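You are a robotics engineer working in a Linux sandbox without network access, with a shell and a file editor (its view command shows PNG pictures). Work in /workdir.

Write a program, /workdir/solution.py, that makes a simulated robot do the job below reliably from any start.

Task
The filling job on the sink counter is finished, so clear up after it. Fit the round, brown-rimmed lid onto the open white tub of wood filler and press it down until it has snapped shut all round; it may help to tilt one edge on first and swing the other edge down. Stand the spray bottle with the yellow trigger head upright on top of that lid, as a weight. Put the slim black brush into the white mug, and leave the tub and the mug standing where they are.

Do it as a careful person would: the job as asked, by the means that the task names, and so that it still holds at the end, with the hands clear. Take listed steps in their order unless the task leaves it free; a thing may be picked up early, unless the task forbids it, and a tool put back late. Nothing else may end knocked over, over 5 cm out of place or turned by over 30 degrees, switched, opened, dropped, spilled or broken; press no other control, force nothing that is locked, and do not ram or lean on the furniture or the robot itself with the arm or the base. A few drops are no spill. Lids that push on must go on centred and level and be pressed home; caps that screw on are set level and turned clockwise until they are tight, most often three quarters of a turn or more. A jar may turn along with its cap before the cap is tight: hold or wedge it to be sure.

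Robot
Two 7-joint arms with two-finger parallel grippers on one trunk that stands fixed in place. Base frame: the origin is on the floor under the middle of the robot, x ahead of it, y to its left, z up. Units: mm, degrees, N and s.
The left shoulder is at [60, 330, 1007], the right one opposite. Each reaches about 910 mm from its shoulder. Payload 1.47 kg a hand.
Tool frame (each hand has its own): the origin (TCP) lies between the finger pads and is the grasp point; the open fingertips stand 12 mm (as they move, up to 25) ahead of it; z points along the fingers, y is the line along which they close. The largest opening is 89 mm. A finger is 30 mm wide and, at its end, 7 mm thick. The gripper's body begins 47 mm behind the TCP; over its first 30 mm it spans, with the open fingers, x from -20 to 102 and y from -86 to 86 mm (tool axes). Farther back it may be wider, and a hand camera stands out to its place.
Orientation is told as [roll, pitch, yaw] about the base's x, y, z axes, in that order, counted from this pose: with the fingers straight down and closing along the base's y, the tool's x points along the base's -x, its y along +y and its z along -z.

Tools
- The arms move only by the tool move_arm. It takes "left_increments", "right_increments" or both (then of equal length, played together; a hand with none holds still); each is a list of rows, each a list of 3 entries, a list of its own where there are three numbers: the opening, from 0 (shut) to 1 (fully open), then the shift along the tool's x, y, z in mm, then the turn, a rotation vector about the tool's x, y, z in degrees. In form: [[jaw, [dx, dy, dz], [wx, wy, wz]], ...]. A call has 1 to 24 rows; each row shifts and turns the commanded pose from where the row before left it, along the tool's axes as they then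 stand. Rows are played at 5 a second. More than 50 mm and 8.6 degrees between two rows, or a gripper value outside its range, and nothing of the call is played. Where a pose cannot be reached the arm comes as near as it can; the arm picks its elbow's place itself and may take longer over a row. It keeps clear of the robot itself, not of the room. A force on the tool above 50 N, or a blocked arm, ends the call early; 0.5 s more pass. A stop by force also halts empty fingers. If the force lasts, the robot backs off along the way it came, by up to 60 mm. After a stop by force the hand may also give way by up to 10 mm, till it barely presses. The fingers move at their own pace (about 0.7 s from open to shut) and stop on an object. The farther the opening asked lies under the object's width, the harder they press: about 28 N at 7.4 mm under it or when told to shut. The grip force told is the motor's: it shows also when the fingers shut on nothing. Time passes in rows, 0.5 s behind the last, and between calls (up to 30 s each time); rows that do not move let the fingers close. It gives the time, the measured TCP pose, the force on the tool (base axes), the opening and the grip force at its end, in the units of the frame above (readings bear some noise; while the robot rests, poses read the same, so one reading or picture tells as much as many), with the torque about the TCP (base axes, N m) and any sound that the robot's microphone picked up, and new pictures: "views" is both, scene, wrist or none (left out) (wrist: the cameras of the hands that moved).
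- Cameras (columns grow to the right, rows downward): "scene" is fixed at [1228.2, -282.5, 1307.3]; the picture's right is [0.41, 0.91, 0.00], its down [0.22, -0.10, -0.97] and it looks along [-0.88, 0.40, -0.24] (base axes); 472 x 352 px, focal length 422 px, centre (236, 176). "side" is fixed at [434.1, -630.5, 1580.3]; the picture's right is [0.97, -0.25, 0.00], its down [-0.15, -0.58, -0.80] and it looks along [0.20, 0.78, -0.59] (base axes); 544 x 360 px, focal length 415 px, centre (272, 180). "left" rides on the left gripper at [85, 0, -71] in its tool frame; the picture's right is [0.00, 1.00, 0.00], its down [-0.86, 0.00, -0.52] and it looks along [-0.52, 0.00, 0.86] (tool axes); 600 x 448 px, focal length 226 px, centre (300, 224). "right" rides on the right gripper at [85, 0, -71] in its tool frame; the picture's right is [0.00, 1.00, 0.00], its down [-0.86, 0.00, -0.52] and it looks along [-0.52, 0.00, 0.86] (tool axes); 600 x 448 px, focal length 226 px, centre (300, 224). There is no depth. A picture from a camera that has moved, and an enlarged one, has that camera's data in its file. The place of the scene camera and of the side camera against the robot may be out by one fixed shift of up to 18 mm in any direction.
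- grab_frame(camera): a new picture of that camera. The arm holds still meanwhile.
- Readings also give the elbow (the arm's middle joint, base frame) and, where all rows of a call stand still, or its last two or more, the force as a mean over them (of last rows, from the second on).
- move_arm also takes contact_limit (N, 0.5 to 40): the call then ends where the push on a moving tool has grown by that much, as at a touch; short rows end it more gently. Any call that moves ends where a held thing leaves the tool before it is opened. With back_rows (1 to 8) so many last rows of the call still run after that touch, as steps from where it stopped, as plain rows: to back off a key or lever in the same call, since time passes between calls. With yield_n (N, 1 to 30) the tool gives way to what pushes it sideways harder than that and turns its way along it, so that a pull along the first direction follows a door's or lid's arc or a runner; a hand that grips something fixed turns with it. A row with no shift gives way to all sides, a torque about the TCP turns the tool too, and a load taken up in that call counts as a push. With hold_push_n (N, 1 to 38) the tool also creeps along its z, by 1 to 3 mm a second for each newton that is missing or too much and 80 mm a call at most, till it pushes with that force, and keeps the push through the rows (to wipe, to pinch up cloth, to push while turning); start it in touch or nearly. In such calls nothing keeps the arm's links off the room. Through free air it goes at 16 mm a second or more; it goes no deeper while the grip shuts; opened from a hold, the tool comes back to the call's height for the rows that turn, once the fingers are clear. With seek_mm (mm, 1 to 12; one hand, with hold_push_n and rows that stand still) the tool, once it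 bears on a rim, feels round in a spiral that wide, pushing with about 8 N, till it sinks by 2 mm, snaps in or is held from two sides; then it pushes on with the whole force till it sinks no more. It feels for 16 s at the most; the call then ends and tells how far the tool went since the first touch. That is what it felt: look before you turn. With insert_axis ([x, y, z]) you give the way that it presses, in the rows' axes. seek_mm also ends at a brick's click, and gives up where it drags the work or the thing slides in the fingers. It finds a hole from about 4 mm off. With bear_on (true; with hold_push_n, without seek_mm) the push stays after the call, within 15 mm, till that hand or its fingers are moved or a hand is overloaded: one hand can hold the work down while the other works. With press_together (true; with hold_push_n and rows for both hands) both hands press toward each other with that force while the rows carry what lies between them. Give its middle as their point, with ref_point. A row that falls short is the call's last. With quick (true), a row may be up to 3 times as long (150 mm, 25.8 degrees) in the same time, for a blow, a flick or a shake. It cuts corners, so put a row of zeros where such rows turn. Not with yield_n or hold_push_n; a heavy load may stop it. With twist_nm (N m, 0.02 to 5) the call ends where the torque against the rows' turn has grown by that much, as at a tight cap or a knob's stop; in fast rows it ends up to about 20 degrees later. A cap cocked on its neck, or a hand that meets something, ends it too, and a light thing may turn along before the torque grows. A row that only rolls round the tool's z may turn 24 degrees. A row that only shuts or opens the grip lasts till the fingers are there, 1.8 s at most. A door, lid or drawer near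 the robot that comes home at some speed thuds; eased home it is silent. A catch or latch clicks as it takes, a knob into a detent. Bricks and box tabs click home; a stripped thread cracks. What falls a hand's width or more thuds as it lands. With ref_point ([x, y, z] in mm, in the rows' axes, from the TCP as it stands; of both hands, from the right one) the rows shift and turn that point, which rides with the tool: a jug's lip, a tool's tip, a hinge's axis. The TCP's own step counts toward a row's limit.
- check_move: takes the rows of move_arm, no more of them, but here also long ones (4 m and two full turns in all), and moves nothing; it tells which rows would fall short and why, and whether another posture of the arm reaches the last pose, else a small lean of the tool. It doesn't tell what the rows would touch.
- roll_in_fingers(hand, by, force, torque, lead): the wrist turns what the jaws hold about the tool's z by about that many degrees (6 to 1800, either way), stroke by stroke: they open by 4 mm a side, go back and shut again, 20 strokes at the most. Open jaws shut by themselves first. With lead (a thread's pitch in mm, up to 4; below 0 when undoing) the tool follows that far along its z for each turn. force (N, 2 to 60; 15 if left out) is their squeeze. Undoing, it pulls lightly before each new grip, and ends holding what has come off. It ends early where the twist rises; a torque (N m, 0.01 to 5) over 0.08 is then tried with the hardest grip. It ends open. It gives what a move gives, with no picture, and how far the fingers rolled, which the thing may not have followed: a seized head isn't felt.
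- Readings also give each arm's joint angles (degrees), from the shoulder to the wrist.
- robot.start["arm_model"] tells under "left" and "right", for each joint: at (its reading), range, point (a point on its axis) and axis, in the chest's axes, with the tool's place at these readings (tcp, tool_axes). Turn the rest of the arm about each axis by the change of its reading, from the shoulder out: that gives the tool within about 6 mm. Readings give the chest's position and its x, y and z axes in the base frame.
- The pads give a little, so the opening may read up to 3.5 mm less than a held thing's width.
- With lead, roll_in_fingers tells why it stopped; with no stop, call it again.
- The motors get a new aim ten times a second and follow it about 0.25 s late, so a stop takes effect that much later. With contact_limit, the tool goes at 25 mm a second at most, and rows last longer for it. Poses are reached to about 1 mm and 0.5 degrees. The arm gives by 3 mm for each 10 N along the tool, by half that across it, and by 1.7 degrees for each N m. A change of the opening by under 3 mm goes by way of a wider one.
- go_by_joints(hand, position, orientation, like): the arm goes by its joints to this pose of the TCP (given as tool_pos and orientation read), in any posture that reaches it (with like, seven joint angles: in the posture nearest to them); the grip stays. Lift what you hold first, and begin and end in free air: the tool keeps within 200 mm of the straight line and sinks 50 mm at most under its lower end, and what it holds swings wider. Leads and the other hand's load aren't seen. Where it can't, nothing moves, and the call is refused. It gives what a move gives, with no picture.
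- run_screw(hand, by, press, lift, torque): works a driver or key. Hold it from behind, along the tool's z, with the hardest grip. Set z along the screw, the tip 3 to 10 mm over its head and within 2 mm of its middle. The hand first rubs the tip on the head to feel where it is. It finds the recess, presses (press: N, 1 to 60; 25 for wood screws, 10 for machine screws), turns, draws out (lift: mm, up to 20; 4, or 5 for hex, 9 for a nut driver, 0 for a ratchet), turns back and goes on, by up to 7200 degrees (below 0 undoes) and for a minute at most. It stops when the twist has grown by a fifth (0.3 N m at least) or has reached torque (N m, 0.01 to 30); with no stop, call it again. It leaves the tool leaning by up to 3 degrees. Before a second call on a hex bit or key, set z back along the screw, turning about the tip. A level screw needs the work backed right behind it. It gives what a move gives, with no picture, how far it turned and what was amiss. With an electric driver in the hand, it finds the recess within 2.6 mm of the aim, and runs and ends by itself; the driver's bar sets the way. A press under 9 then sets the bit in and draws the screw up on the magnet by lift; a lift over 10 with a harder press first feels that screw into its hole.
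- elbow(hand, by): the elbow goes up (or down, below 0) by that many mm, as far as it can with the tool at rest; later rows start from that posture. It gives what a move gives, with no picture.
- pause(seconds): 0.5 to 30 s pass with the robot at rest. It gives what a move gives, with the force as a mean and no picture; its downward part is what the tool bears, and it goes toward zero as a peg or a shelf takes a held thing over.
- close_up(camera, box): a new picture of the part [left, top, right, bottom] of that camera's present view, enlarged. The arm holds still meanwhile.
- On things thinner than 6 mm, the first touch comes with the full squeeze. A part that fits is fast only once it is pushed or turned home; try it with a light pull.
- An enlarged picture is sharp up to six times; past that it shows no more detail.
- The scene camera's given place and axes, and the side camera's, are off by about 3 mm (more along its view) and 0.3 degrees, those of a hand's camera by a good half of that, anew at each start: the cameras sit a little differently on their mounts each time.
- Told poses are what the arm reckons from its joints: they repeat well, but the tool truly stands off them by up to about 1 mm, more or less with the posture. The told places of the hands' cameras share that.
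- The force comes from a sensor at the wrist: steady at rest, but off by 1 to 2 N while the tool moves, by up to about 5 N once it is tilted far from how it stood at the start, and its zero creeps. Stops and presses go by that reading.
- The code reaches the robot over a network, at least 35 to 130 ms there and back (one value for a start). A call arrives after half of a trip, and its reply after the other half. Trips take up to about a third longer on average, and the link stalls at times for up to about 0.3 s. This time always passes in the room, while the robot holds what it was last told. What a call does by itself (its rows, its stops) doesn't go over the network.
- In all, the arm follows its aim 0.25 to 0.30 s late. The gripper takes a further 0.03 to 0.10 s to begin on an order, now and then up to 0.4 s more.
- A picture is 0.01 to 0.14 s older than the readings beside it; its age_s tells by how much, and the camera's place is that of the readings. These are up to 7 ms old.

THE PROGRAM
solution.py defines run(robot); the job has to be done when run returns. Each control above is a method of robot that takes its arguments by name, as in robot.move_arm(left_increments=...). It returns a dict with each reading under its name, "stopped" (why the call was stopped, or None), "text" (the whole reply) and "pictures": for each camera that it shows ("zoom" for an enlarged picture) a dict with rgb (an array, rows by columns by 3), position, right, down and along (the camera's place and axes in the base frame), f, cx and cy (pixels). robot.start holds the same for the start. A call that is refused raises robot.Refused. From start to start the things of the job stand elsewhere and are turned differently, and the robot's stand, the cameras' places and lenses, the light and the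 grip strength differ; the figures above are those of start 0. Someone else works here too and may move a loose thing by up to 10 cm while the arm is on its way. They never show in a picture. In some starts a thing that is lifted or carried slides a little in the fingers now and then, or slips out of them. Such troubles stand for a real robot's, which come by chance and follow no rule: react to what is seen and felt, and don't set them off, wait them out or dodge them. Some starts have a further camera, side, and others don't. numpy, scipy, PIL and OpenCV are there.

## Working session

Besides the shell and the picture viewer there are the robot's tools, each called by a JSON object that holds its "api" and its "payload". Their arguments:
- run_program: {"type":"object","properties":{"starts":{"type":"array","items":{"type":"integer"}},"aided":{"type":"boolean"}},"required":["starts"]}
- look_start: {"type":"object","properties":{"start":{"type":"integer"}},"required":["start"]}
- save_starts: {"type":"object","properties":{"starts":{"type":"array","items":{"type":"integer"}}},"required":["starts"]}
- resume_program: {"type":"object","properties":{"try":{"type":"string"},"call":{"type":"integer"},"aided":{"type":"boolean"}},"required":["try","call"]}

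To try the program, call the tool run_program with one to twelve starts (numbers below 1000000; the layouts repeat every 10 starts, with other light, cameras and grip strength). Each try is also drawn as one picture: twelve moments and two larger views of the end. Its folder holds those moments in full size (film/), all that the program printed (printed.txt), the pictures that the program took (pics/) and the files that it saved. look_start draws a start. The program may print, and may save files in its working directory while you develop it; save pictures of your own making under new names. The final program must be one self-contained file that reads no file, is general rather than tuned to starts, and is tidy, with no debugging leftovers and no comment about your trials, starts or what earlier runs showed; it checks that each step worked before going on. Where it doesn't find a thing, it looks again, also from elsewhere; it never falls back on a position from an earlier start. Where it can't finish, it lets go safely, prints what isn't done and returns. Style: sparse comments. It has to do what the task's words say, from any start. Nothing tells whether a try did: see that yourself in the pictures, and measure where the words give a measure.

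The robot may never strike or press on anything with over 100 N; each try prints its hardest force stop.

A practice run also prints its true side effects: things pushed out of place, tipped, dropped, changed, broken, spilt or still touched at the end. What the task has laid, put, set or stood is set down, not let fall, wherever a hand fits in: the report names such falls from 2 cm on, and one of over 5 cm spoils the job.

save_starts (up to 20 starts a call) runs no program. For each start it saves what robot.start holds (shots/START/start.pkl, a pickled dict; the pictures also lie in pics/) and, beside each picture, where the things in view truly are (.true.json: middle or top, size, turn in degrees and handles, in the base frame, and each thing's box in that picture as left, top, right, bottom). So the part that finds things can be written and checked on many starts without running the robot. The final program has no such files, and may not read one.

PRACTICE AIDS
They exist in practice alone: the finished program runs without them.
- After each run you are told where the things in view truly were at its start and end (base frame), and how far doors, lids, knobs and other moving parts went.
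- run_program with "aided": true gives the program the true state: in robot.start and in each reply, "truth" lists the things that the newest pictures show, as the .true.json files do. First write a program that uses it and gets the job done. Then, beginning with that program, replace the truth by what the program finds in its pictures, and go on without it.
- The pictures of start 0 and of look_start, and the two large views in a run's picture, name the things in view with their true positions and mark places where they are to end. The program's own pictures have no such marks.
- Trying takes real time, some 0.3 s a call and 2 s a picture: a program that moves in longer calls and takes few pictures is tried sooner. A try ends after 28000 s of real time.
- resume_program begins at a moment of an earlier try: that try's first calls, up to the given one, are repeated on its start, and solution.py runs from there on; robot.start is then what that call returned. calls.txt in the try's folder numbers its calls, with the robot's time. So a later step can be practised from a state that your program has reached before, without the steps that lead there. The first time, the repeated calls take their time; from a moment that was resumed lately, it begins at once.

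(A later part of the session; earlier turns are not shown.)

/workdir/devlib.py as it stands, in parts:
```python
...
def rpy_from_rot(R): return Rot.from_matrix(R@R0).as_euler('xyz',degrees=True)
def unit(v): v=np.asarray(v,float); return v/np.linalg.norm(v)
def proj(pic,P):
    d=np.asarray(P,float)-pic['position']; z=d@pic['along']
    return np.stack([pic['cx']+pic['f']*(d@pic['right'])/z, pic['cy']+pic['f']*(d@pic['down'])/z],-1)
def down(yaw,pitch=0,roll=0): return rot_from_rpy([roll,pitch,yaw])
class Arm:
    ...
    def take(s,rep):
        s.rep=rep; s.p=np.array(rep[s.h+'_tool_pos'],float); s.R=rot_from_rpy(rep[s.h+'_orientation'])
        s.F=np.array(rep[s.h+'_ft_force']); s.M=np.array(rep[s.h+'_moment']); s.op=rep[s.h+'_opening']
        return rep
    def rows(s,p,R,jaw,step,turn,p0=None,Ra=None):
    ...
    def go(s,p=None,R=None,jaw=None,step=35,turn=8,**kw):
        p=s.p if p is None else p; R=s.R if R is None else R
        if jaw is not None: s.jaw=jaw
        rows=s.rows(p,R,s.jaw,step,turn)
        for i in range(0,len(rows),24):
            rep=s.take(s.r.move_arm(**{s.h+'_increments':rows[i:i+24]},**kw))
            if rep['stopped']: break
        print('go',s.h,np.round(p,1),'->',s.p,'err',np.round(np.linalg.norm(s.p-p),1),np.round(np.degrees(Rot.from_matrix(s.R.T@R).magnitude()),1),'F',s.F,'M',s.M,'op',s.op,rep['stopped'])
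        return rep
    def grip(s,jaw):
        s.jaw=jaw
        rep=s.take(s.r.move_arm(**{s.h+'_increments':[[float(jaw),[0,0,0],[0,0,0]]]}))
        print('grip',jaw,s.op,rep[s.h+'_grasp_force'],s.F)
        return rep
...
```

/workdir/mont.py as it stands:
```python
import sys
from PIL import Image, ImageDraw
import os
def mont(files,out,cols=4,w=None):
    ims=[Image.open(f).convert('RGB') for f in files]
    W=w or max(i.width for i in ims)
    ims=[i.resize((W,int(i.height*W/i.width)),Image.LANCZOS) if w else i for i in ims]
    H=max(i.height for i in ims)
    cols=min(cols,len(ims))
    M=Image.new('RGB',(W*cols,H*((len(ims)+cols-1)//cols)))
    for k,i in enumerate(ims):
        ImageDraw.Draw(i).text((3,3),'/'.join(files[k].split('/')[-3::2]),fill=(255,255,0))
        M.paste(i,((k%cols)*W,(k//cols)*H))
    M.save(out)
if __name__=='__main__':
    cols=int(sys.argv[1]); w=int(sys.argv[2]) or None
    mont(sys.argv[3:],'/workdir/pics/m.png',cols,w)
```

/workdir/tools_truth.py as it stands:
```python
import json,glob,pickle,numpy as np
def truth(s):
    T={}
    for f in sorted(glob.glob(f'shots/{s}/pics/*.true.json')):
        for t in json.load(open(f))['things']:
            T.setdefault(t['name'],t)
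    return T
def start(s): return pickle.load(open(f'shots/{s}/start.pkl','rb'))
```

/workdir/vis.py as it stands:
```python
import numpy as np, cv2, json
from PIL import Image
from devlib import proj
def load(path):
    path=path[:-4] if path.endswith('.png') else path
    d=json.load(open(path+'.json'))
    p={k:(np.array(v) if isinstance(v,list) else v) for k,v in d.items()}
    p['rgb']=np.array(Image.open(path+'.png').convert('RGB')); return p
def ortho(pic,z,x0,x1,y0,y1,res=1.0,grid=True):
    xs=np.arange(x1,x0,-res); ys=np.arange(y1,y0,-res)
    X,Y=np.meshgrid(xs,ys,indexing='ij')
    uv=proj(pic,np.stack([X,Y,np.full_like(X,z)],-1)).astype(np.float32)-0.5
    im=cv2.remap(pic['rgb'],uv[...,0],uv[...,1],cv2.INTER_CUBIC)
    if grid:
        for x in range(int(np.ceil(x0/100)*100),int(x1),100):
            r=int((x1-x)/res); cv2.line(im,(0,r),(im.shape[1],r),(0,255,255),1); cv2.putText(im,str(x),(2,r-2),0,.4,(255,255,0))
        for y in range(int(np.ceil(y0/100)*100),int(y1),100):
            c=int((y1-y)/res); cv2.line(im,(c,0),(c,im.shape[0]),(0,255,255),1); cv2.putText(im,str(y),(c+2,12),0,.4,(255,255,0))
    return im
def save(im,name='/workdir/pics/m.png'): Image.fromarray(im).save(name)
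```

{"api": "run_program", "payload": {"starts": [3], "aided": true}}

```text
start 3: the program ran to its end; ended at 67 s after 45 calls; force stops 0; side effects: none; picture: runs/003_start3/film.png
truly, at the start (base frame, mm): wood filler tub middle [624.0, -172.0, 990.0], turned 120.0 degrees; spray bottle of green cleaner middle [572.0, 175.0, 1064.0], turned -45.0 degrees; lid middle [490.0, -245.0, 950.0], turned -45.0 degrees; black detail brush middle [549.0, 35.0, 949.0], turned -92.0 degrees; enamel mug middle [740.0, -36.0, 985.0], turned 87.0 degrees; spray trigger middle [552.0, 195.0, 1196.0], turned to -0.0 degrees (shut 0.0, open 18.0); spray head middle [567.0, 180.0, 1100.0], turned -45.0 degrees
truly, at the end (base frame, mm): wood filler tub middle [624.0, -172.0, 990.0], turned 120.0 degrees; spray bottle of green cleaner middle [572.0, 175.0, 1064.0], turned -45.0 degrees; lid middle [496.0, -245.0, 950.0], turned -46.0 degrees; black detail brush middle [549.0, 35.0, 949.0], turned -92.0 degrees; enamel mug middle [740.0, -36.0, 985.0], turned 87.0 degrees; spray trigger middle [552.0, 195.0, 1196.0], turned to -0.0 degrees (shut 0.0, open 18.0); spray head middle [567.0, 180.0, 1100.0], turned -45.0 degrees
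truly, parts that move: spray trigger turns from 0 (shut) to 18 (open) degrees: -0 at the start, -0 to -0 on the way, -0 at the end
  0.1] M [ 0.   -0.02 -0.01] op 66.8 stopped in row 8 (right hand): the force on the tool changed by as much as was asked; the commanded pose now lies on the row's line, as far along as the tool got
   TOUCH 66.8 [500.5 -94.8 964.9] [-0.1 -0.1  0.2] z free 964.9
go right [500. -95. 970.] -> [500.3 -95.  970.6] err 0.7 0.0 F [0. 0. 0.] M [0. 0. 0.] op 66.8 None
go right [ 500.  -95. 1000.] -> [499.6 -95.2 999.6] err 0.6 0.1 F [-0.1  0.3  0. ] M [-0.05 -0.02 -0.01] op 88.9 None
go right [500. -95. 970.] -> [500.6 -95.5 970.1] err 0.8 0.1 F [ 0.  -0.2  0.1] M [ 0.03 -0.01 -0.01] op 88.9 None
go right [500. -95. 952.] -> [500.3 -95.3 957.7] err 5.7 0.1 F [-0.3 -0.1  0.6] M [ 0.   -0.03  0.  ] op 88.9 stopped in row 17 (right hand): the force on the tool changed by as much as was asked; the commanded pose now lies on the row's line, as far along as the tool got
   TOUCH 88.9 [500.3 -95.2 957.7] [-0.3  0.1  0.5] z free 957.7
go right [500. -95. 970.] -> [499.7 -94.7 969.9] err 0.4 0.0 F [0.1 0.1 0. ] M [-0.02  0.02  0.  ] op 88.9 None
go right [ 500.  -95. 1000.] -> [ 500.   -95.2 1000. ] err 0.2 0.1 F [-0.2 -0.2  0.3] M [ 0.03 -0.04  0.  ] op 88.9 None
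go right [ 420. -245. 1000.] -> [ 419.7 -244.5  999.6] err 0.7 0.1 F [0.  0.2 0. ] M [-0.03  0.    0.  ] op 88.9 None
go right [ 420. -245.  960.] -> [ 420.4 -244.3  960.3] err 0.9 0.0 F [ 0.   0.2 -0.1] M [-0.02 -0.01  0.  ] op 88.9 None
go right [ 437. -245.  960.] -> [ 436.3 -246.2  960.4] err 1.4 0.0 F [ 0.1 -0.1  0. ] M [0.02 0.01 0.  ] op 88.9 None
{'name': 'lid', 'centre': [490.0, -245.0, 950.0], 'size': [118.0, 118.0, 10.0], 'yaw': -45.0, 'tilt': 0, 'foot_top_z': [945.0, 954.0]}
grip 0.95 85.3 0.0 [ 0.2 -0.1  0. ]
go right [ 436.2 -246.2  960.4] -> [ 436.2 -246.2  960.4] err 0.0 0.0 F [ 0.2 -0.1  0.1] M [0.02 0.03 0.  ] op 85.3 None
{'name': 'lid', 'centre': [491.0, -246.0, 950.0], 'size': [118.0, 118.0, 10.0], 'yaw': -45.0, 'tilt': 0, 'foot_top_z': [945.0, 955.0]}
grip 0.9 80.9 1.2 [-0.3 -0.1  0.8]
go right [ 436.3 -246.   960.8] -> [ 435.9 -245.7  961. ] err 0.5 0.1 F [0.1 0.6 2.1] M [ 0.   -0.02  0.  ] op 80.3 None
{'name': 'lid', 'centre': [496.0, -245.0, 950.0], 'size': [118.0, 118.0, 10.0], 'yaw': -46.0, 'tilt': 0, 'foot_top_z': [945.0, 954.0]}
go right [ 435.9 -245.7  976. ] -> [ 435.6 -246.7  975.8] err 1.1 0.0 F [-0.3  0.2  0.1] M [-0.03 -0.04  0.  ] op 80.1 None
{'name': 'lid', 'centre': [496.0, -245.0, 950.0], 'size': [118.0, 118.0, 10.0], 'yaw': -46.0, 'tilt': 0, 'foot_top_z': [945.0, 954.0]}
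```

```bash
cd /workdir; grep TOUCH runs/003_start3/printed.txt; sed -i "s/,rep\['stopped'\])$/,(rep['stopped'] or '')[:70])/" devlib.py; python3 mont.py 4 0 runs/003_start3/pics/04[0-9]_{scene,right}.png
```

```text
   TOUCH 0.0 [ 500.  -114.4  969.8] [-0.3  0.1  0.3] z free 969.8
   TOUCH 0.0 [ 490.6 -244.6  979.2] [-0.3  0.2  0.1] z free 979.2
   TOUCH 0.0 [ 490.2 -189.1  979.2] [-0.3 -0.1  0.2] z free 979.2
   TOUCH 22.1 [500.2 -95.3 970.6] [0.1 0.  0.3] z free 970.6
   TOUCH 43.9 [500.6 -94.8 968.9] [-0.2  0.1  0.2] z free 968.9
   TOUCH 66.8 [500.5 -94.8 964.9] [-0.1 -0.1  0.2] z free 964.9
   TOUCH 88.9 [500.3 -95.2 957.7] [-0.3  0.1  0.5] z free 957.7
```

View /workdir/pics/m.png

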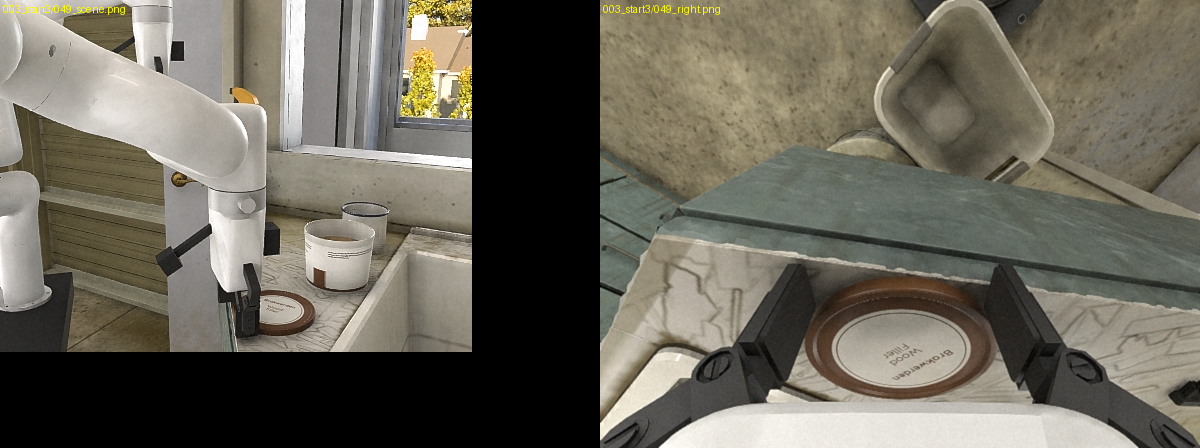

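```bash
cd /workdir; cat >> devlib.py <<'E'
def tool(z,x):
    z=unit(z); x=np.asarray(x,float); x=unit(x-z*(x@z)); return np.stack([x,np.cross(z,x),z],1)
CAM=np.array([85,0,-71.]); 
def look_pose(eye,at,up):
    f=unit(np.asarray(at,float)-eye); u=np.asarray(up,float); u=unit(u-f*(u@f))
    z=0.856*f+0.517*u; x=-0.517*f+0.856*u
    R=tool(z,x); return np.asarray(eye,float)-R@CAM,R
def zoom(robot,cam,pic,P,r):
    u=proj(pic,P); H,W=pic['rgb'].shape[:2]; s=pic['f']*r/((np.asarray(P)-pic['position'])@pic['along'])
    sx=min(s*W/H,W/2); sy=sx*H/W
    cx=np.clip(u[0],sx,W-sx); cy=np.clip(u[1],sy,H-sy)
    return robot.close_up(camera=cam,box=[int(cx-sx),int(cy-sy),int(cx+sx),int(cy+sy)])['pictures']['zoom']
E
cat > solution.py <<'E'
import sys,os,pickle
sys.path.insert(0,'/workdir')
from devlib import *
def run(robot):
    a=Arm(robot,'right'); b=Arm(robot,'left')
    log=[]
    a.go([380,-330,1200],down(0))
    # left camera looks at the right hand from +y
    p,R=look_pose(np.array([380,330,1330.]),[380,-330,1330],[0,0,-1])
    p,R=look_pose(np.array([380,250,1400.]),[380,-330,1290],[0,0,1])
    print(robot.check_move(left_increments=b.rows(p,R,1,1000,170))['text'][-400:])
    rep=b.take(robot.go_by_joints(hand='left',position=p.tolist(),orientation=rpy_from_rot(R).tolist())); print(rep['text'])
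    b.go(p,R,jaw=1)
    pic=robot.grab_frame(camera='left')['pictures']['left']
    for yaw,jaws in ((0,[1]),(90,[1,.7,.45,.25,.1])):
        a.go([380,-330,1200],down(yaw))
        for j in jaws:
            a.grip(j); a.go()
            z=zoom(robot,'left',pic,a.p+[0,0,110],170)
            log.append((z,a.p,a.R,a.op,a.rep['right_joint angles']))
    pickle.dump(log,open('grip.pkl','wb'))
    a.go([380,-330,1250],down(0),jaw=1)
    sv=[]
    for eye,at in (([380,150,1350],[650,150,1100]),([450,-100,1450],[750,100,1100]),([330,300,1250],[650,150,1100])):
        p,R=look_pose(np.array(eye,float),at,[0,0,1])
        rep=b.go(p,R,views='wrist'); sv.append(rep['pictures']['left'])
    b.go([300,300,1300],down(0))
    for eye,at in (([380,-350,1350],[750,-100,1000]),([450,-150,1400],[900,-300,1000]),([520,-400,1300],[700,100,1100])):
        p,R=look_pose(np.array(eye,float),at,[0,0,1])
        rep=a.go(p,R,views='wrist'); sv.append(rep['pictures']['right'])
    pickle.dump(sv,open('sv.pkl','wb'))
E
```

```text
(no output)
```

{"api": "run_program", "payload": {"starts": [7], "aided": true}}

```text
start 7: the program crashed; ended at 2 s after 3 calls; force stops 0; side effects: none; picture: runs/004_start7/film.png
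truly, at the start (base frame, mm): wood filler tub middle [714.0, -143.0, 990.0], turned 45.0 degrees; spray bottle of green cleaner middle [695.0, 175.0, 1064.0], turned -45.0 degrees; lid middle [613.0, -245.0, 950.0], turned -45.0 degrees; black detail brush middle [658.0, -60.0, 949.0], turned 51.0 degrees; enamel mug middle [774.0, 27.0, 985.0], turned -42.0 degrees; spray trigger middle [675.0, 195.0, 1196.0], turned to -0.0 degrees (shut 0.0, open 18.0); spray head middle [690.0, 180.0, 1100.0], turned -45.0 degrees
truly, at the end (base frame, mm): wood filler tub middle [714.0, -143.0, 990.0], turned 45.0 degrees; spray bottle of green cleaner middle [695.0, 175.0, 1064.0], turned -45.0 degrees; lid middle [613.0, -245.0, 950.0], turned -45.0 degrees; black detail brush middle [658.0, -60.0, 949.0], turned 51.0 degrees; enamel mug middle [774.0, 27.0, 985.0], turned -42.0 degrees; spray trigger middle [675.0, 195.0, 1196.0], turned to -0.0 degrees (shut 0.0, open 18.0); spray head middle [690.0, 180.0, 1100.0], turned -45.0 degrees
truly, parts that move: spray trigger turns from 0 (shut) to 18 (open) degrees: -0 at the start, -0 to -0 on the way, -0 at the end
go right [ 380 -330 1200] -> [ 379.8 -329.7 1199.5] err 0.6 0.1 F [0.  0.3 0.3] M [-0.06  0.    0.01] op 88.7 
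every row is in reach
Traceback (most recent call last):
  File "solution.py", line 12, in run
    rep=b.take(robot.go_by_joints(hand='left',position=p.tolist(),orientation=rpy_from_rot(R).tolist())); print(rep['text'])
               ~~~~~~~~~~~~~~~~~~^^^^^^^^^^^^^^^^^^^^^^^^^^^^^^^^^^^^^^^^^^^^^^^^^^^^^^^^^^^^^^^^^^^^^^
Refused: it found no way there; nothing moved
```

```bash
cd /workdir; python3 -c "
from tools_truth import *
from scipy.spatial.transform import Rotation as Rot
np.set_printoptions(precision=3,suppress=True)
for s in (0,3):
  for h in ('left','right'):
    m=start(s)['arm_model'][h]
    at=np.radians(m['at']); P=np.array(m['point']); A=np.array(m['axis']); tcp=np.array(m['tcp']); Rt=np.array(m['tool_axes']).T
    # unwind to zero
    P=P.copy();A=A.copy()
    for i in range(7):
        R=Rot.from_rotvec(-at[i]*A[i]/np.linalg.norm(A[i])).as_matrix(); c=P[i].copy()
        P[i+1:]=(P[i+1:]-c)@R.T+c; A[i+1:]=A[i+1:]@R.T; tcp=R@(tcp-c)+c; Rt=R@Rt
    print(h); print(np.hstack([P,A])); print(tcp); print(Rt)
"
```

```text
left
[[ 60.    330.      0.      0.      0.     -1.   ]
 [ 60.    330.      0.      0.      1.      0.   ]
 [ 60.017 330.04  292.972   0.      0.     -1.   ]
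 [112.486 330.015 292.955   0.      1.      0.   ]
 [ 34.874 329.971 635.494   0.      0.     -1.   ]
 [ 34.874 329.971 635.494   0.      1.      0.   ]
 [-41.134 330.027 732.567   0.      0.     -1.   ]]
[-41.199 330.036 882.367]
[[-1.  0. -0.]
 [-0. -1. -0.]
 [-0. -0.  1.]]
right
[[  60.    -330.       0.       0.       0.       1.   ]
 [  60.    -330.       0.      -0.       1.       0.   ]
 [  60.043 -330.002  293.038    0.      -0.       1.   ]
 [ 112.51  -329.965  293.033   -0.       1.      -0.   ]
 [  35.114 -330.002  635.566    0.       0.       1.   ]
 [  35.114 -330.002  635.566   -0.       1.      -0.   ]
 [ -40.886 -330.001  732.543    0.       0.       1.   ]]
[ -40.926 -329.95   882.343]
[[-1.  0.  0.]
 [-0. -1.  0.]
 [ 0.  0.  1.]]
left
[[ 60.    330.      0.      0.      0.     -1.   ]
 [ 60.    330.      0.     -0.      1.      0.   ]
 [ 59.996 330.022 293.025  -0.      0.     -1.   ]
 [112.516 329.993 293.011  -0.      1.     -0.   ]
 [ 35.011 330.005 635.474   0.     -0.     -1.   ]
 [ 35.011 330.005 635.474   0.      1.     -0.   ]
 [-41.072 329.987 732.419   0.     -0.     -1.   ]]
[-41.182 329.934 882.219]
[[-1.  0. -0.]
 [-0. -1.  0.]
 [-0.  0.  1.]]
right
[[  60.    -330.       0.       0.       0.       1.   ]
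 [  60.    -330.       0.      -0.       1.       0.   ]
 [  60.033 -330.02   293.005    0.      -0.       1.   ]
 [ 112.509 -329.997  292.985   -0.       1.      -0.   ]
 [  35.021 -330.02   635.432    0.       0.       1.   ]
 [  35.021 -330.02   635.432   -0.       1.      -0.   ]
 [ -40.969 -330.021  732.385    0.       0.       1.   ]]
[ -40.97  -330.095  882.185]
[[-1. -0.  0.]
 [ 0. -1.  0.]
 [ 0.  0.  1.]]
```

```bash
cd /workdir; sed -i "/go_by_joints/d" solution.py
```

```text
(no output)
```

{"api": "run_program", "payload": {"starts": [7], "aided": true}}

```text
start 7: the program ran to its end; ended at 49 s after 32 calls; force stops 0; side effects: none; picture: runs/005_start7/film.png
truly, at the start (base frame, mm): wood filler tub middle [714.0, -143.0, 990.0], turned 45.0 degrees; spray bottle of green cleaner middle [695.0, 175.0, 1064.0], turned -45.0 degrees; lid middle [613.0, -245.0, 950.0], turned -45.0 degrees; black detail brush middle [658.0, -60.0, 949.0], turned 51.0 degrees; enamel mug middle [774.0, 27.0, 985.0], turned -42.0 degrees; spray trigger middle [675.0, 195.0, 1196.0], turned to -0.0 degrees (shut 0.0, open 18.0); spray head middle [690.0, 180.0, 1100.0], turned -45.0 degrees
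truly, at the end (base frame, mm): wood filler tub middle [714.0, -143.0, 990.0], turned 45.0 degrees; spray bottle of green cleaner middle [695.0, 175.0, 1064.0], turned -45.0 degrees; lid middle [613.0, -245.0, 950.0], turned -45.0 degrees; black detail brush middle [658.0, -60.0, 949.0], turned 51.0 degrees; enamel mug middle [774.0, 27.0, 985.0], turned -42.0 degrees; spray trigger middle [675.0, 195.0, 1196.0], turned to -0.0 degrees (shut 0.0, open 18.0); spray head middle [690.0, 180.0, 1100.0], turned -45.0 degrees
truly, parts that move: spray trigger turns from 0 (shut) to 18 (open) degrees: -0 at the start, -0 to -0 on the way, -0 at the end
go right [ 380 -330 1200] -> [ 379.8 -329.7 1199.5] err 0.6 0.1 F [0.  0.3 0.3] M [-0.06  0.    0.01] op 88.7 
every row is in reach
go left [ 380.   153.8 1345.1] -> [ 380.2  153.6 1344.9] err 0.3 0.2 F [ 1.3  1.6 -0.7] M [-0.01 -0.02 -0.18] op 88.7 
go right [ 380 -330 1200] -> [ 380.5 -330.4 1200.8] err 1.0 0.0 F [0.2 0.  0.4] M [-0.02  0.03 -0.01] op 88.7 
grip 1 88.7 0.1 [0.2 0.  0.2]
go right [ 380.5 -330.3 1200.8] -> [ 380.5 -330.3 1200.8] err 0.0 0.0 F [0.2 0.  0.1] M [-0.02  0.05  0.  ] op 88.7 
go right [ 380 -330 1200] -> [ 380.9 -329.7 1199.2] err 1.2 14.6 F [0.2 0.2 0.3] M [-0.03  0.02  0.  ] op 88.7 
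grip 1 88.7 0.1 [0.  0.5 0.4]
go right [ 380.6 -330.1 1199.4] -> [ 380.6 -330.1 1199.4] err 0.0 0.0 F [0.  0.3 0.3] M [-0.06  0.01  0.  ] op 88.7 
grip 0.7 62.0 0.0 [0.  0.2 0.3]
go right [ 380.6 -330.1 1199.4] -> [ 380.5 -330.1 1199.4] err 0.1 0.0 F [0.1 0.2 0.3] M [-0.04  0.02  0.  ] op 62.0 
grip 0.45 40.0 0.0 [0.  0.3 0.2]
go right [ 380.5 -330.1 1199.4] -> [ 380.5 -330.1 1199.4] err 0.0 0.0 F [0.  0.3 0.3] M [-0.06  0.01 -0.01] op 40.0 
grip 0.25 22.0 0.1 [0.1 0.3 0.5]
go right [ 380.5 -330.1 1199.4] -> [ 380.5 -330.1 1199.4] err 0.0 0.0 F [0.1 0.3 0.5] M [-0.05  0.03  0.  ] op 22.0 
grip 0.1 8.1 0.0 [0.3 0.2 0.5]
go right [ 380.5 -330.1 1199.4] -> [ 380.5 -330.1 1199.4] err 0.0 0.0 F [0.5 0.3 0.5] M [-0.06  0.07  0.  ] op 8.1 
go right [ 380 -330 1250] -> [ 380.3 -330.  1250. ] err 0.3 0.3 F [ 0.2 -0.1  0.3] M [0.02 0.04 0.01] op 88.3 
go left [ 432.3  150.  1252.4] -> [ 432.3  150.1 1252.2] err 0.2 0.5 F [ 1.6 -1.2  1.6] M [0.01 0.31 0.15] op 88.7 
go left [ 491.6  -72.2 1351.2] -> [ 490.6  -70.5 1352.9] err 2.7 0.7 F [ 1.6 -1.7  0.7] M [0.   0.17 0.3 ] op 88.7 
go left [ 404.5  265.1 1175.9] -> [ 405.5  264.6 1177.7] err 2.1 0.4 F [ 1.7 -0.4  1.5] M [ 0.07  0.21 -0.07] op 88.7 
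go left [ 300  300 1300] -> [ 300.1  300.  1300. ] err 0.1 0.2 F [ 0.3 -0.1  0.3] M [0.02 0.05 0.  ] op 88.7 
go right [ 429.9 -316.3 1257. ] -> [ 430.1 -315.8 1257.5] err 0.7 0.6 F [-0.4  2.1 -1.8] M [ 0.09 -0.23 -0.27] op 88.3 
go right [ 503.9 -168.  1304.9] -> [ 503.7 -169.7 1305.4] err 1.8 0.6 F [-1.   2.8 -2.8] M [-0.22 -0.4  -0.32] op 88.3 
go right [ 548.9 -319.7 1229.4] -> [ 548.8 -318.9 1229. ] err 0.9 0.1 F [-0.8  1.6  0.1] M [ 0.02  0.02 -0.17] op 88.3
```

```bash
cd /workdir; python3 -c "
from vis import *
import pickle
log=pickle.load(open('runs/005_start7/grip.pkl','rb'))
out=[]
for k,(z,p,R,op,q) in enumerate(log):
    ax=R[:,0] if k==0 else R[:,1]
    res=0.6
    a=np.arange(-160,160,res); b=np.arange(-270,40,res)
    A,B=np.meshgrid(a,b)
    P=p+A[...,None]*ax+B[...,None]*R[:,2]
    uv=proj(z,P).astype(np.float32)-.5
    im=cv2.remap(z['rgb'],uv[...,0],uv[...,1],cv2.INTER_CUBIC)
    ov=im.copy()
    for v in range(-150,160,50):
        c=int((v+160)/res); cv2.line(ov,(c,0),(c,999),(0,255,255),1); cv2.putText(im,str(v),(c+2,12),0,.4,(255,0,0))
    for v in range(-250,40,50):
        c=int((v+270)/res); cv2.line(ov,(0,c),(999,c),(0,255,255),1); cv2.putText(im,str(v),(2,c-2),0,.4,(255,0,0))
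    im=cv2.addWeighted(im,.6,ov,.4,0); cv2.putText(im,'op %.0f'%op,(450,500),0,.5,(255,0,0))
    out.append(im)
save(np.vstack([np.hstack(out[:3]),np.hstack(out[3:6])]))
sv=pickle.load(open('runs/005_start7/sv.pkl','rb'))
save(np.vstack([np.hstack([s['rgb'] for s in sv[:3]]),np.hstack([s['rgb'] for s in sv[3:]])]),'pics/m2.png')
"
```

```text
(no output)
```

View /workdir/pics/m.png

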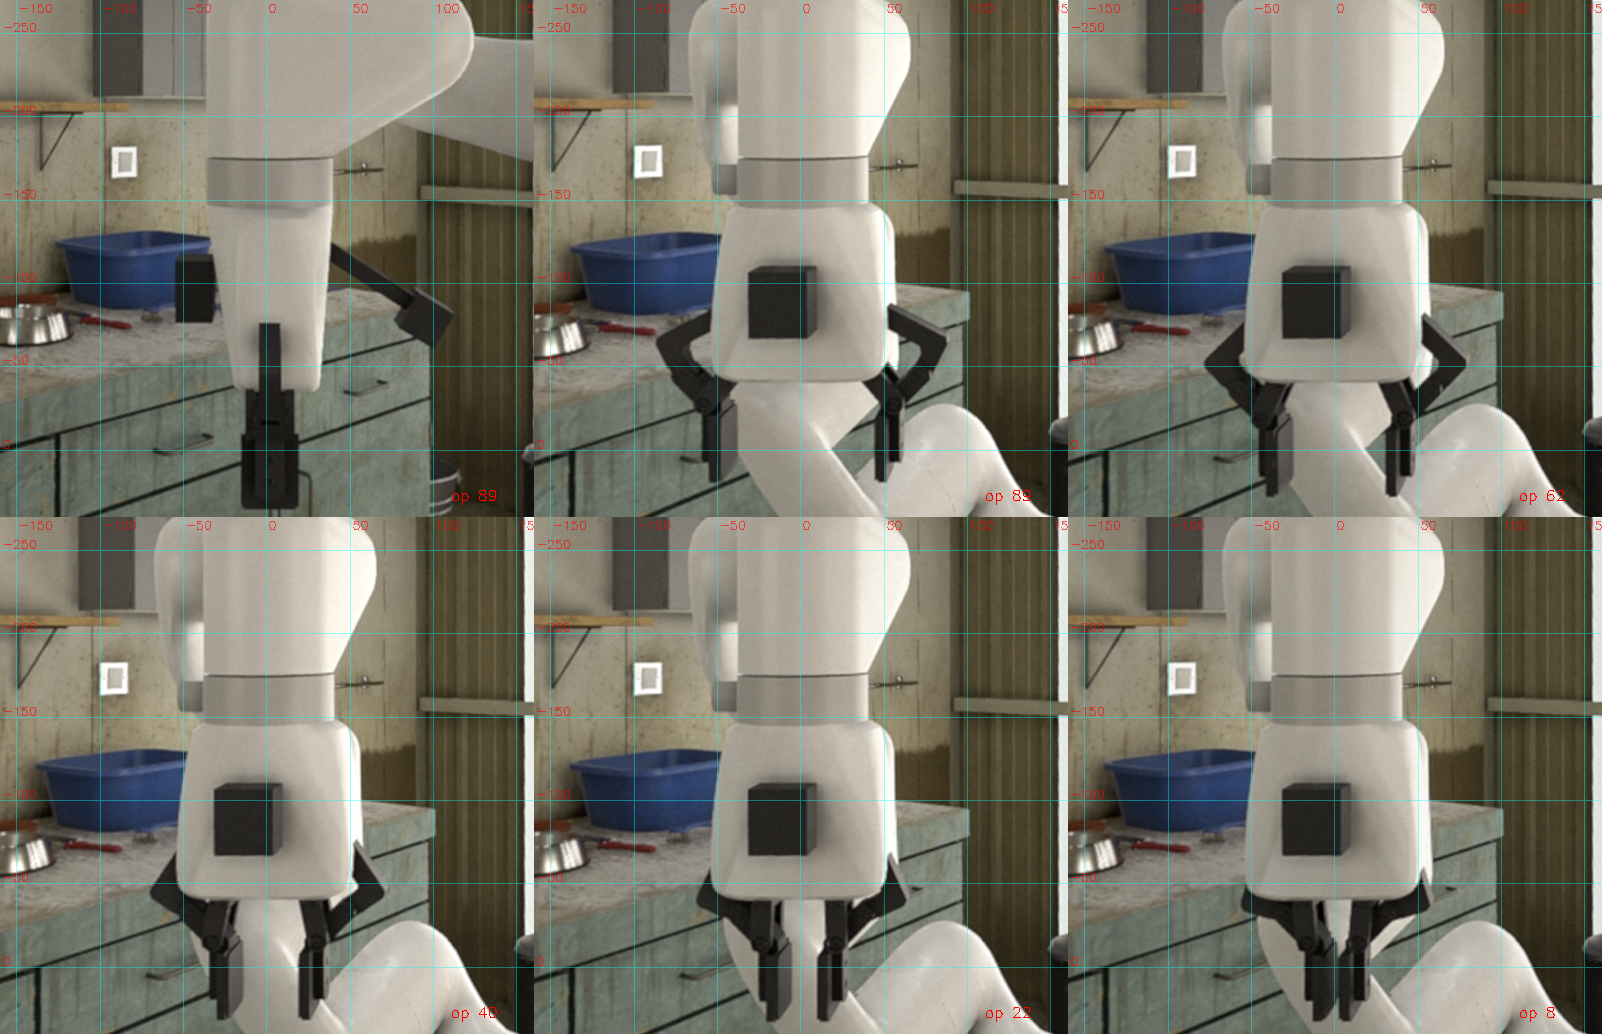

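View /workdir/pics/m2.png

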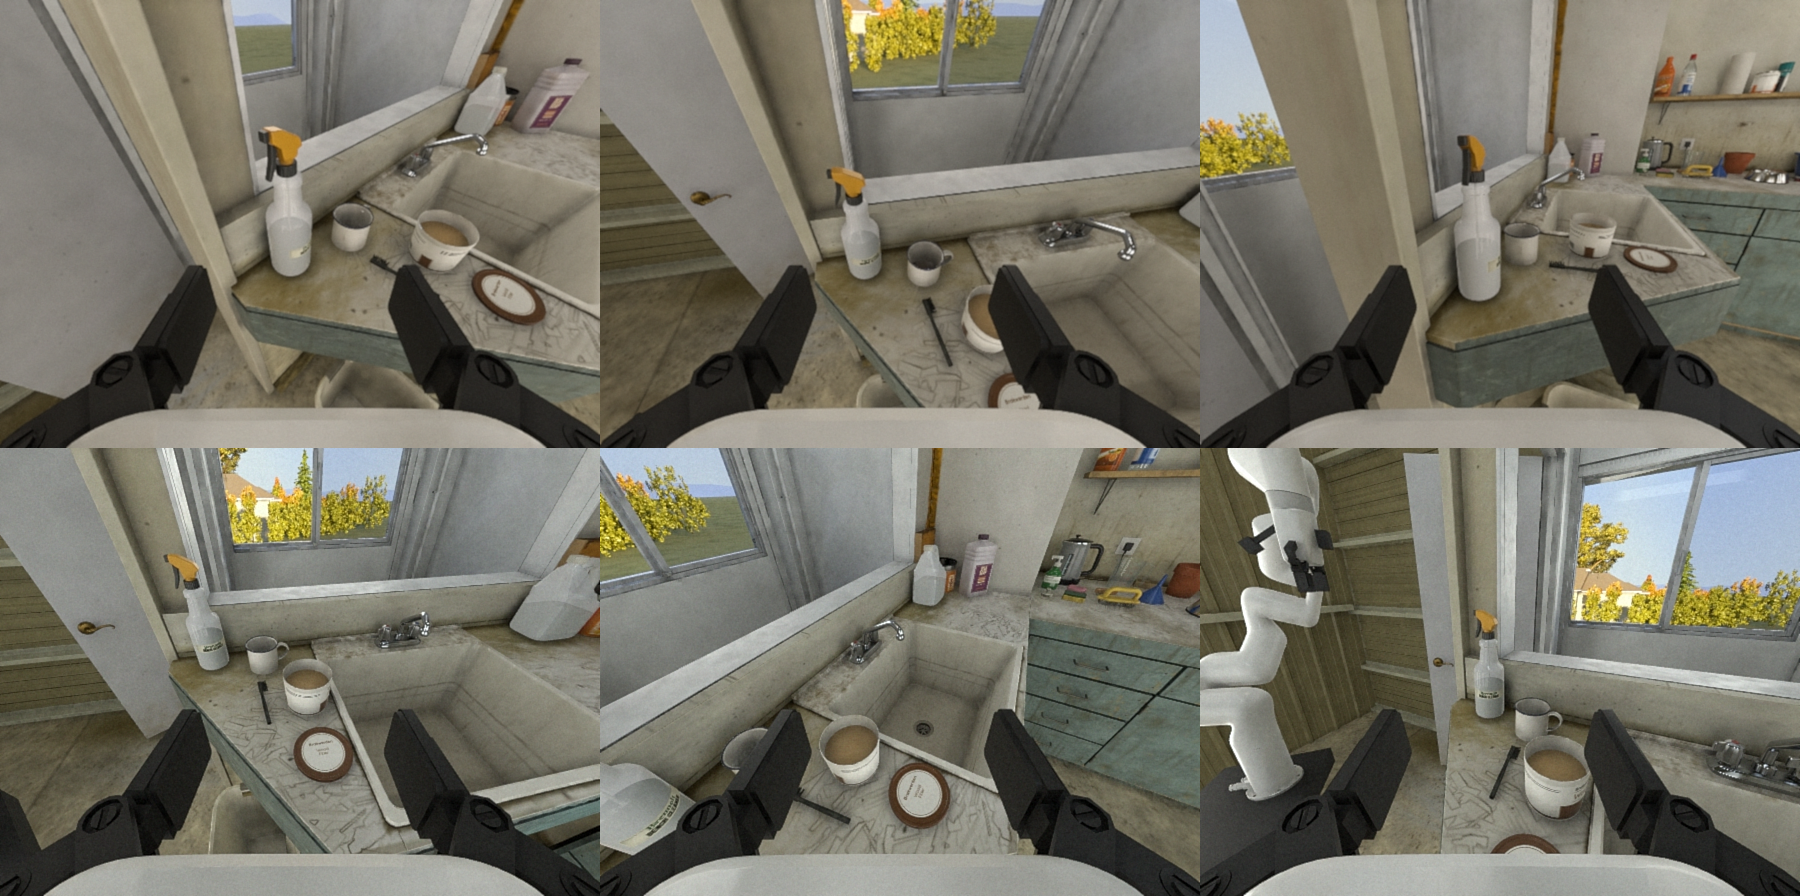

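```bash
cd /workdir; cat > roommap.py <<'E'
from vis import *
import pickle
sv=pickle.load(open('runs/005_start7/sv.pkl','rb'))
O=np.array([695,175,0.]); u=np.array([.7071,-.7071,0]); v=np.array([.7071,.7071,0]); Z=np.array([0,0,1.])
def rect(pic,o,a,b,ar,br,res=1.0):
    A,B=np.meshgrid(np.arange(*ar,res),np.arange(br[1],br[0],-res))
    P=o+A[...,None]*a+B[...,None]*b
    uv=proj(pic,P).astype(np.float32)-.5
    im=cv2.remap(pic['rgb'],uv[...,0],uv[...,1],cv2.INTER_CUBIC); ov=im.copy()
    for x in range(int(np.ceil(ar[0]/100)*100),ar[1],100):
        c=int((x-ar[0])/res); cv2.line(ov,(c,0),(c,9999),(0,255,255),1); cv2.putText(im,str(x),(c+2,12),0,.45,(255,0,0))
    for y in range(int(np.ceil(br[0]/100)*100),br[1],100):
        c=int((br[1]-y)/res); cv2.line(ov,(0,c),(9999,c),(0,255,255),1); cv2.putText(im,str(y),(2,c-2),0,.45,(255,0,0))
    return cv2.addWeighted(im,.7,ov,.3,0)
if __name__=='__main__':
    ims=[rect(sv[i],O+Z*945,u,v,(-200,600),(-600,150)) for i in (0,3)]
    save(np.hstack(ims))
    def tri(obs):
        A=np.zeros((3,3));b=np.zeros(3)
        for i,(x,y) in obs:
            p=sv[i]; d=p['along']+p['right']*(x%600-300)/p['f']+p['down']*(y%448-224)/p['f']; d/=np.linalg.norm(d)
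            M=np.eye(3)-np.outer(d,d); A+=M; b+=M@p['position']
        P=np.linalg.solve(A,b); return np.round([(P-O)@u,(P-O)@v,P[2]])
    print('spout',tri([(0,(482,150)),(1,(1128,255)),(4,(898,635)),(2,(1581,177))]))
    print('jamb at counter',tri([(0,(232,288)),(1,(815,268)),(3,(168,662))]))
    print('jamb sill top',tri([(0,(213,215)),(1,(808,212)),(3,(160,614))]))
    print('frame corner',tri([(0,(256,194)),(2,(1436,220))]))
    print('frame far corner',tri([(0,(468,90)),(2,(1548,152)),(4,(915,562))]))
E
python3 roommap.py
```

```text
spout [ 531. -171. 1088.]
jamb at counter [-133.   17.  956.]
jamb sill top [-113.   59. 1100.]
frame corner [ -10.   82. 1090.]
frame far corner [1115.   42. 1112.]
```

View /workdir/pics/m.png

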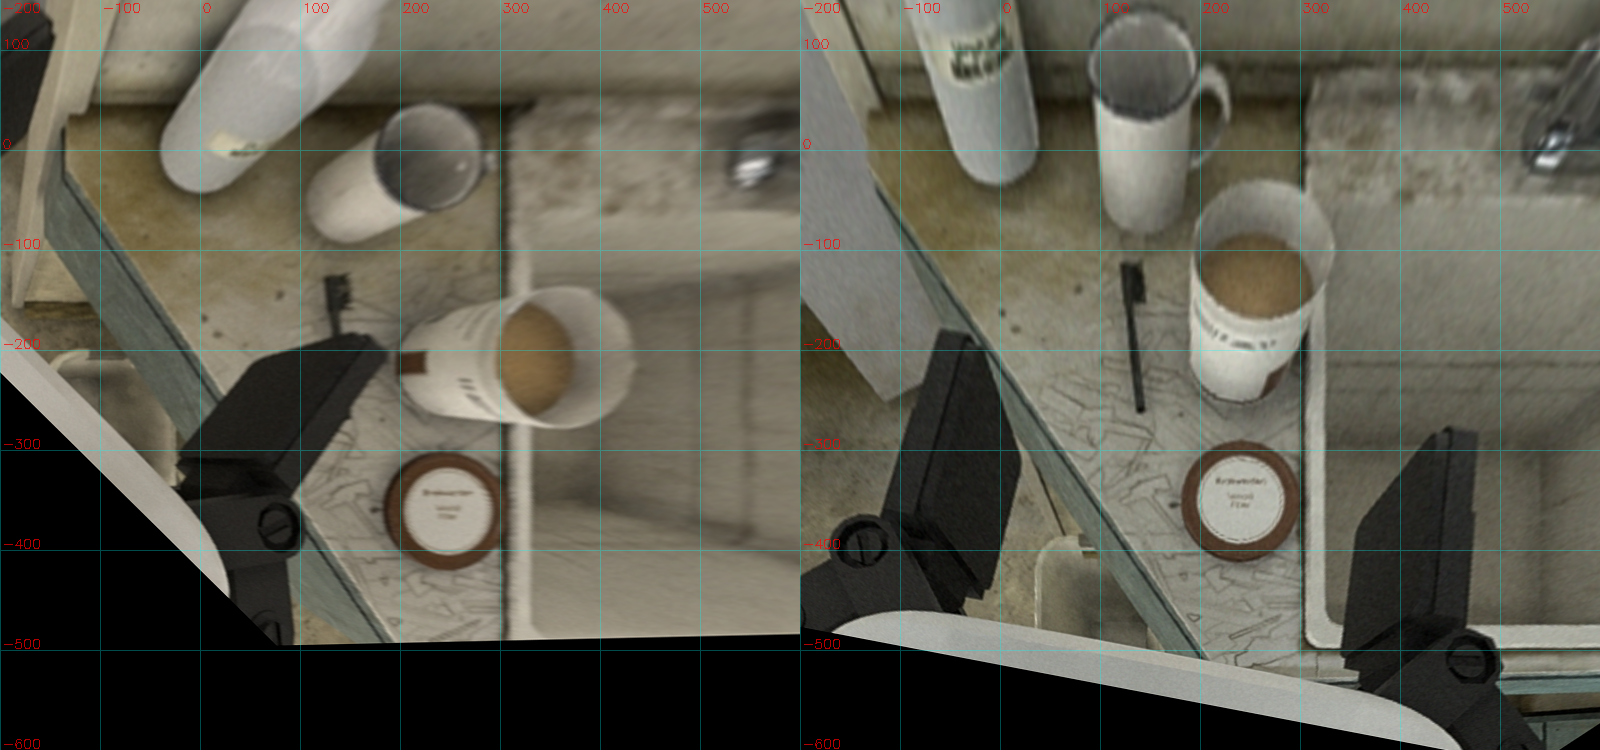

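```bash
cd /workdir; python3 -c "
from roommap import *
from tools_truth import *
ims=[]
for s in range(10):
    T=truth(s); b=T['spray bottle of green cleaner']; y=np.radians(b['yaw'])
    u=np.array([np.cos(y),np.sin(y),0]); v=np.array([-np.sin(y),np.cos(y),0]); O=np.array([*b['centre'][:2],945.])
    im=rect(start(s)['pictures']['right'],O,u,v,(-200,460),(-600,150),1.6)
    cv2.putText(im,str(s),(200,30),0,.8,(255,0,0),2)
    ims.append(im)
    print(s,[(n[:6],np.round([(np.array(T[n]['centre'])-O)@u,(np.array(T[n]['centre'])-O)@v]).tolist(),T[n]['yaw']-b['yaw']) for n in ('lid','wood filler tub','enamel mug','black detail brush')])
save(np.vstack([np.hstack(ims[:5]),np.hstack(ims[5:])]))
"
```

```text
0 [('lid', [240.0, -354.0], 0.0), ('wood f', [240.0, -207.0], 209.0), ('enamel', [204.0, -54.0], 0.0), ('black ', [87.0, -121.0], -78.0)]
1 [('lid', [239.0, -355.0], 0.0), ('wood f', [301.0, -204.0], -99.0), ('enamel', [204.0, -54.0], 0.0), ('black ', [115.0, -180.0], 110.0)]
2 [('lid', [239.0, -355.0], 0.0), ('wood f', [261.0, -186.0], 65.0), ('enamel', [204.0, -55.0], 0.0), ('black ', [70.0, -132.0], 132.0)]
3 [('lid', [239.0, -355.0], 0.0), ('wood f', [282.0, -209.0], 165.0), ('enamel', [268.0, -30.0], 132.0), ('black ', [83.0, -115.0], -47.0)]
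4 [('lid', [239.0, -355.0], 0.0), ('wood f', [249.0, -195.0], 0.0), ('enamel', [204.0, -55.0], 0.0), ('black ', [54.0, -177.0], 191.0)]
5 [('lid', [238.0, -354.0], 0.0), ('wood f', [248.0, -194.0], 0.0), ('enamel', [242.0, -38.0], 134.0), ('black ', [35.0, -142.0], -130.0)]
6 [('lid', [236.0, -355.0], 0.0), ('wood f', [235.0, -201.0], 14.0), ('enamel', [242.0, -42.0], 145.0), ('black ', [96.0, -161.0], 107.0)]
7 [('lid', [239.0, -355.0], 0.0), ('wood f', [238.0, -211.0], 90.0), ('enamel', [161.0, -49.0], 3.0), ('black ', [140.0, -192.0], 96.0)]
8 [('lid', [238.0, -354.0], 0.0), ('wood f', [248.0, -194.0], 0.0), ('enamel', [203.0, -54.0], 0.0), ('black ', [156.0, -194.0], 88.0)]
9 [('lid', [240.0, -356.0], 0.0), ('wood f', [262.0, -196.0], 211.0), ('enamel', [231.0, -19.0], 163.0), ('black ', [109.0, -120.0], 110.0)]
```

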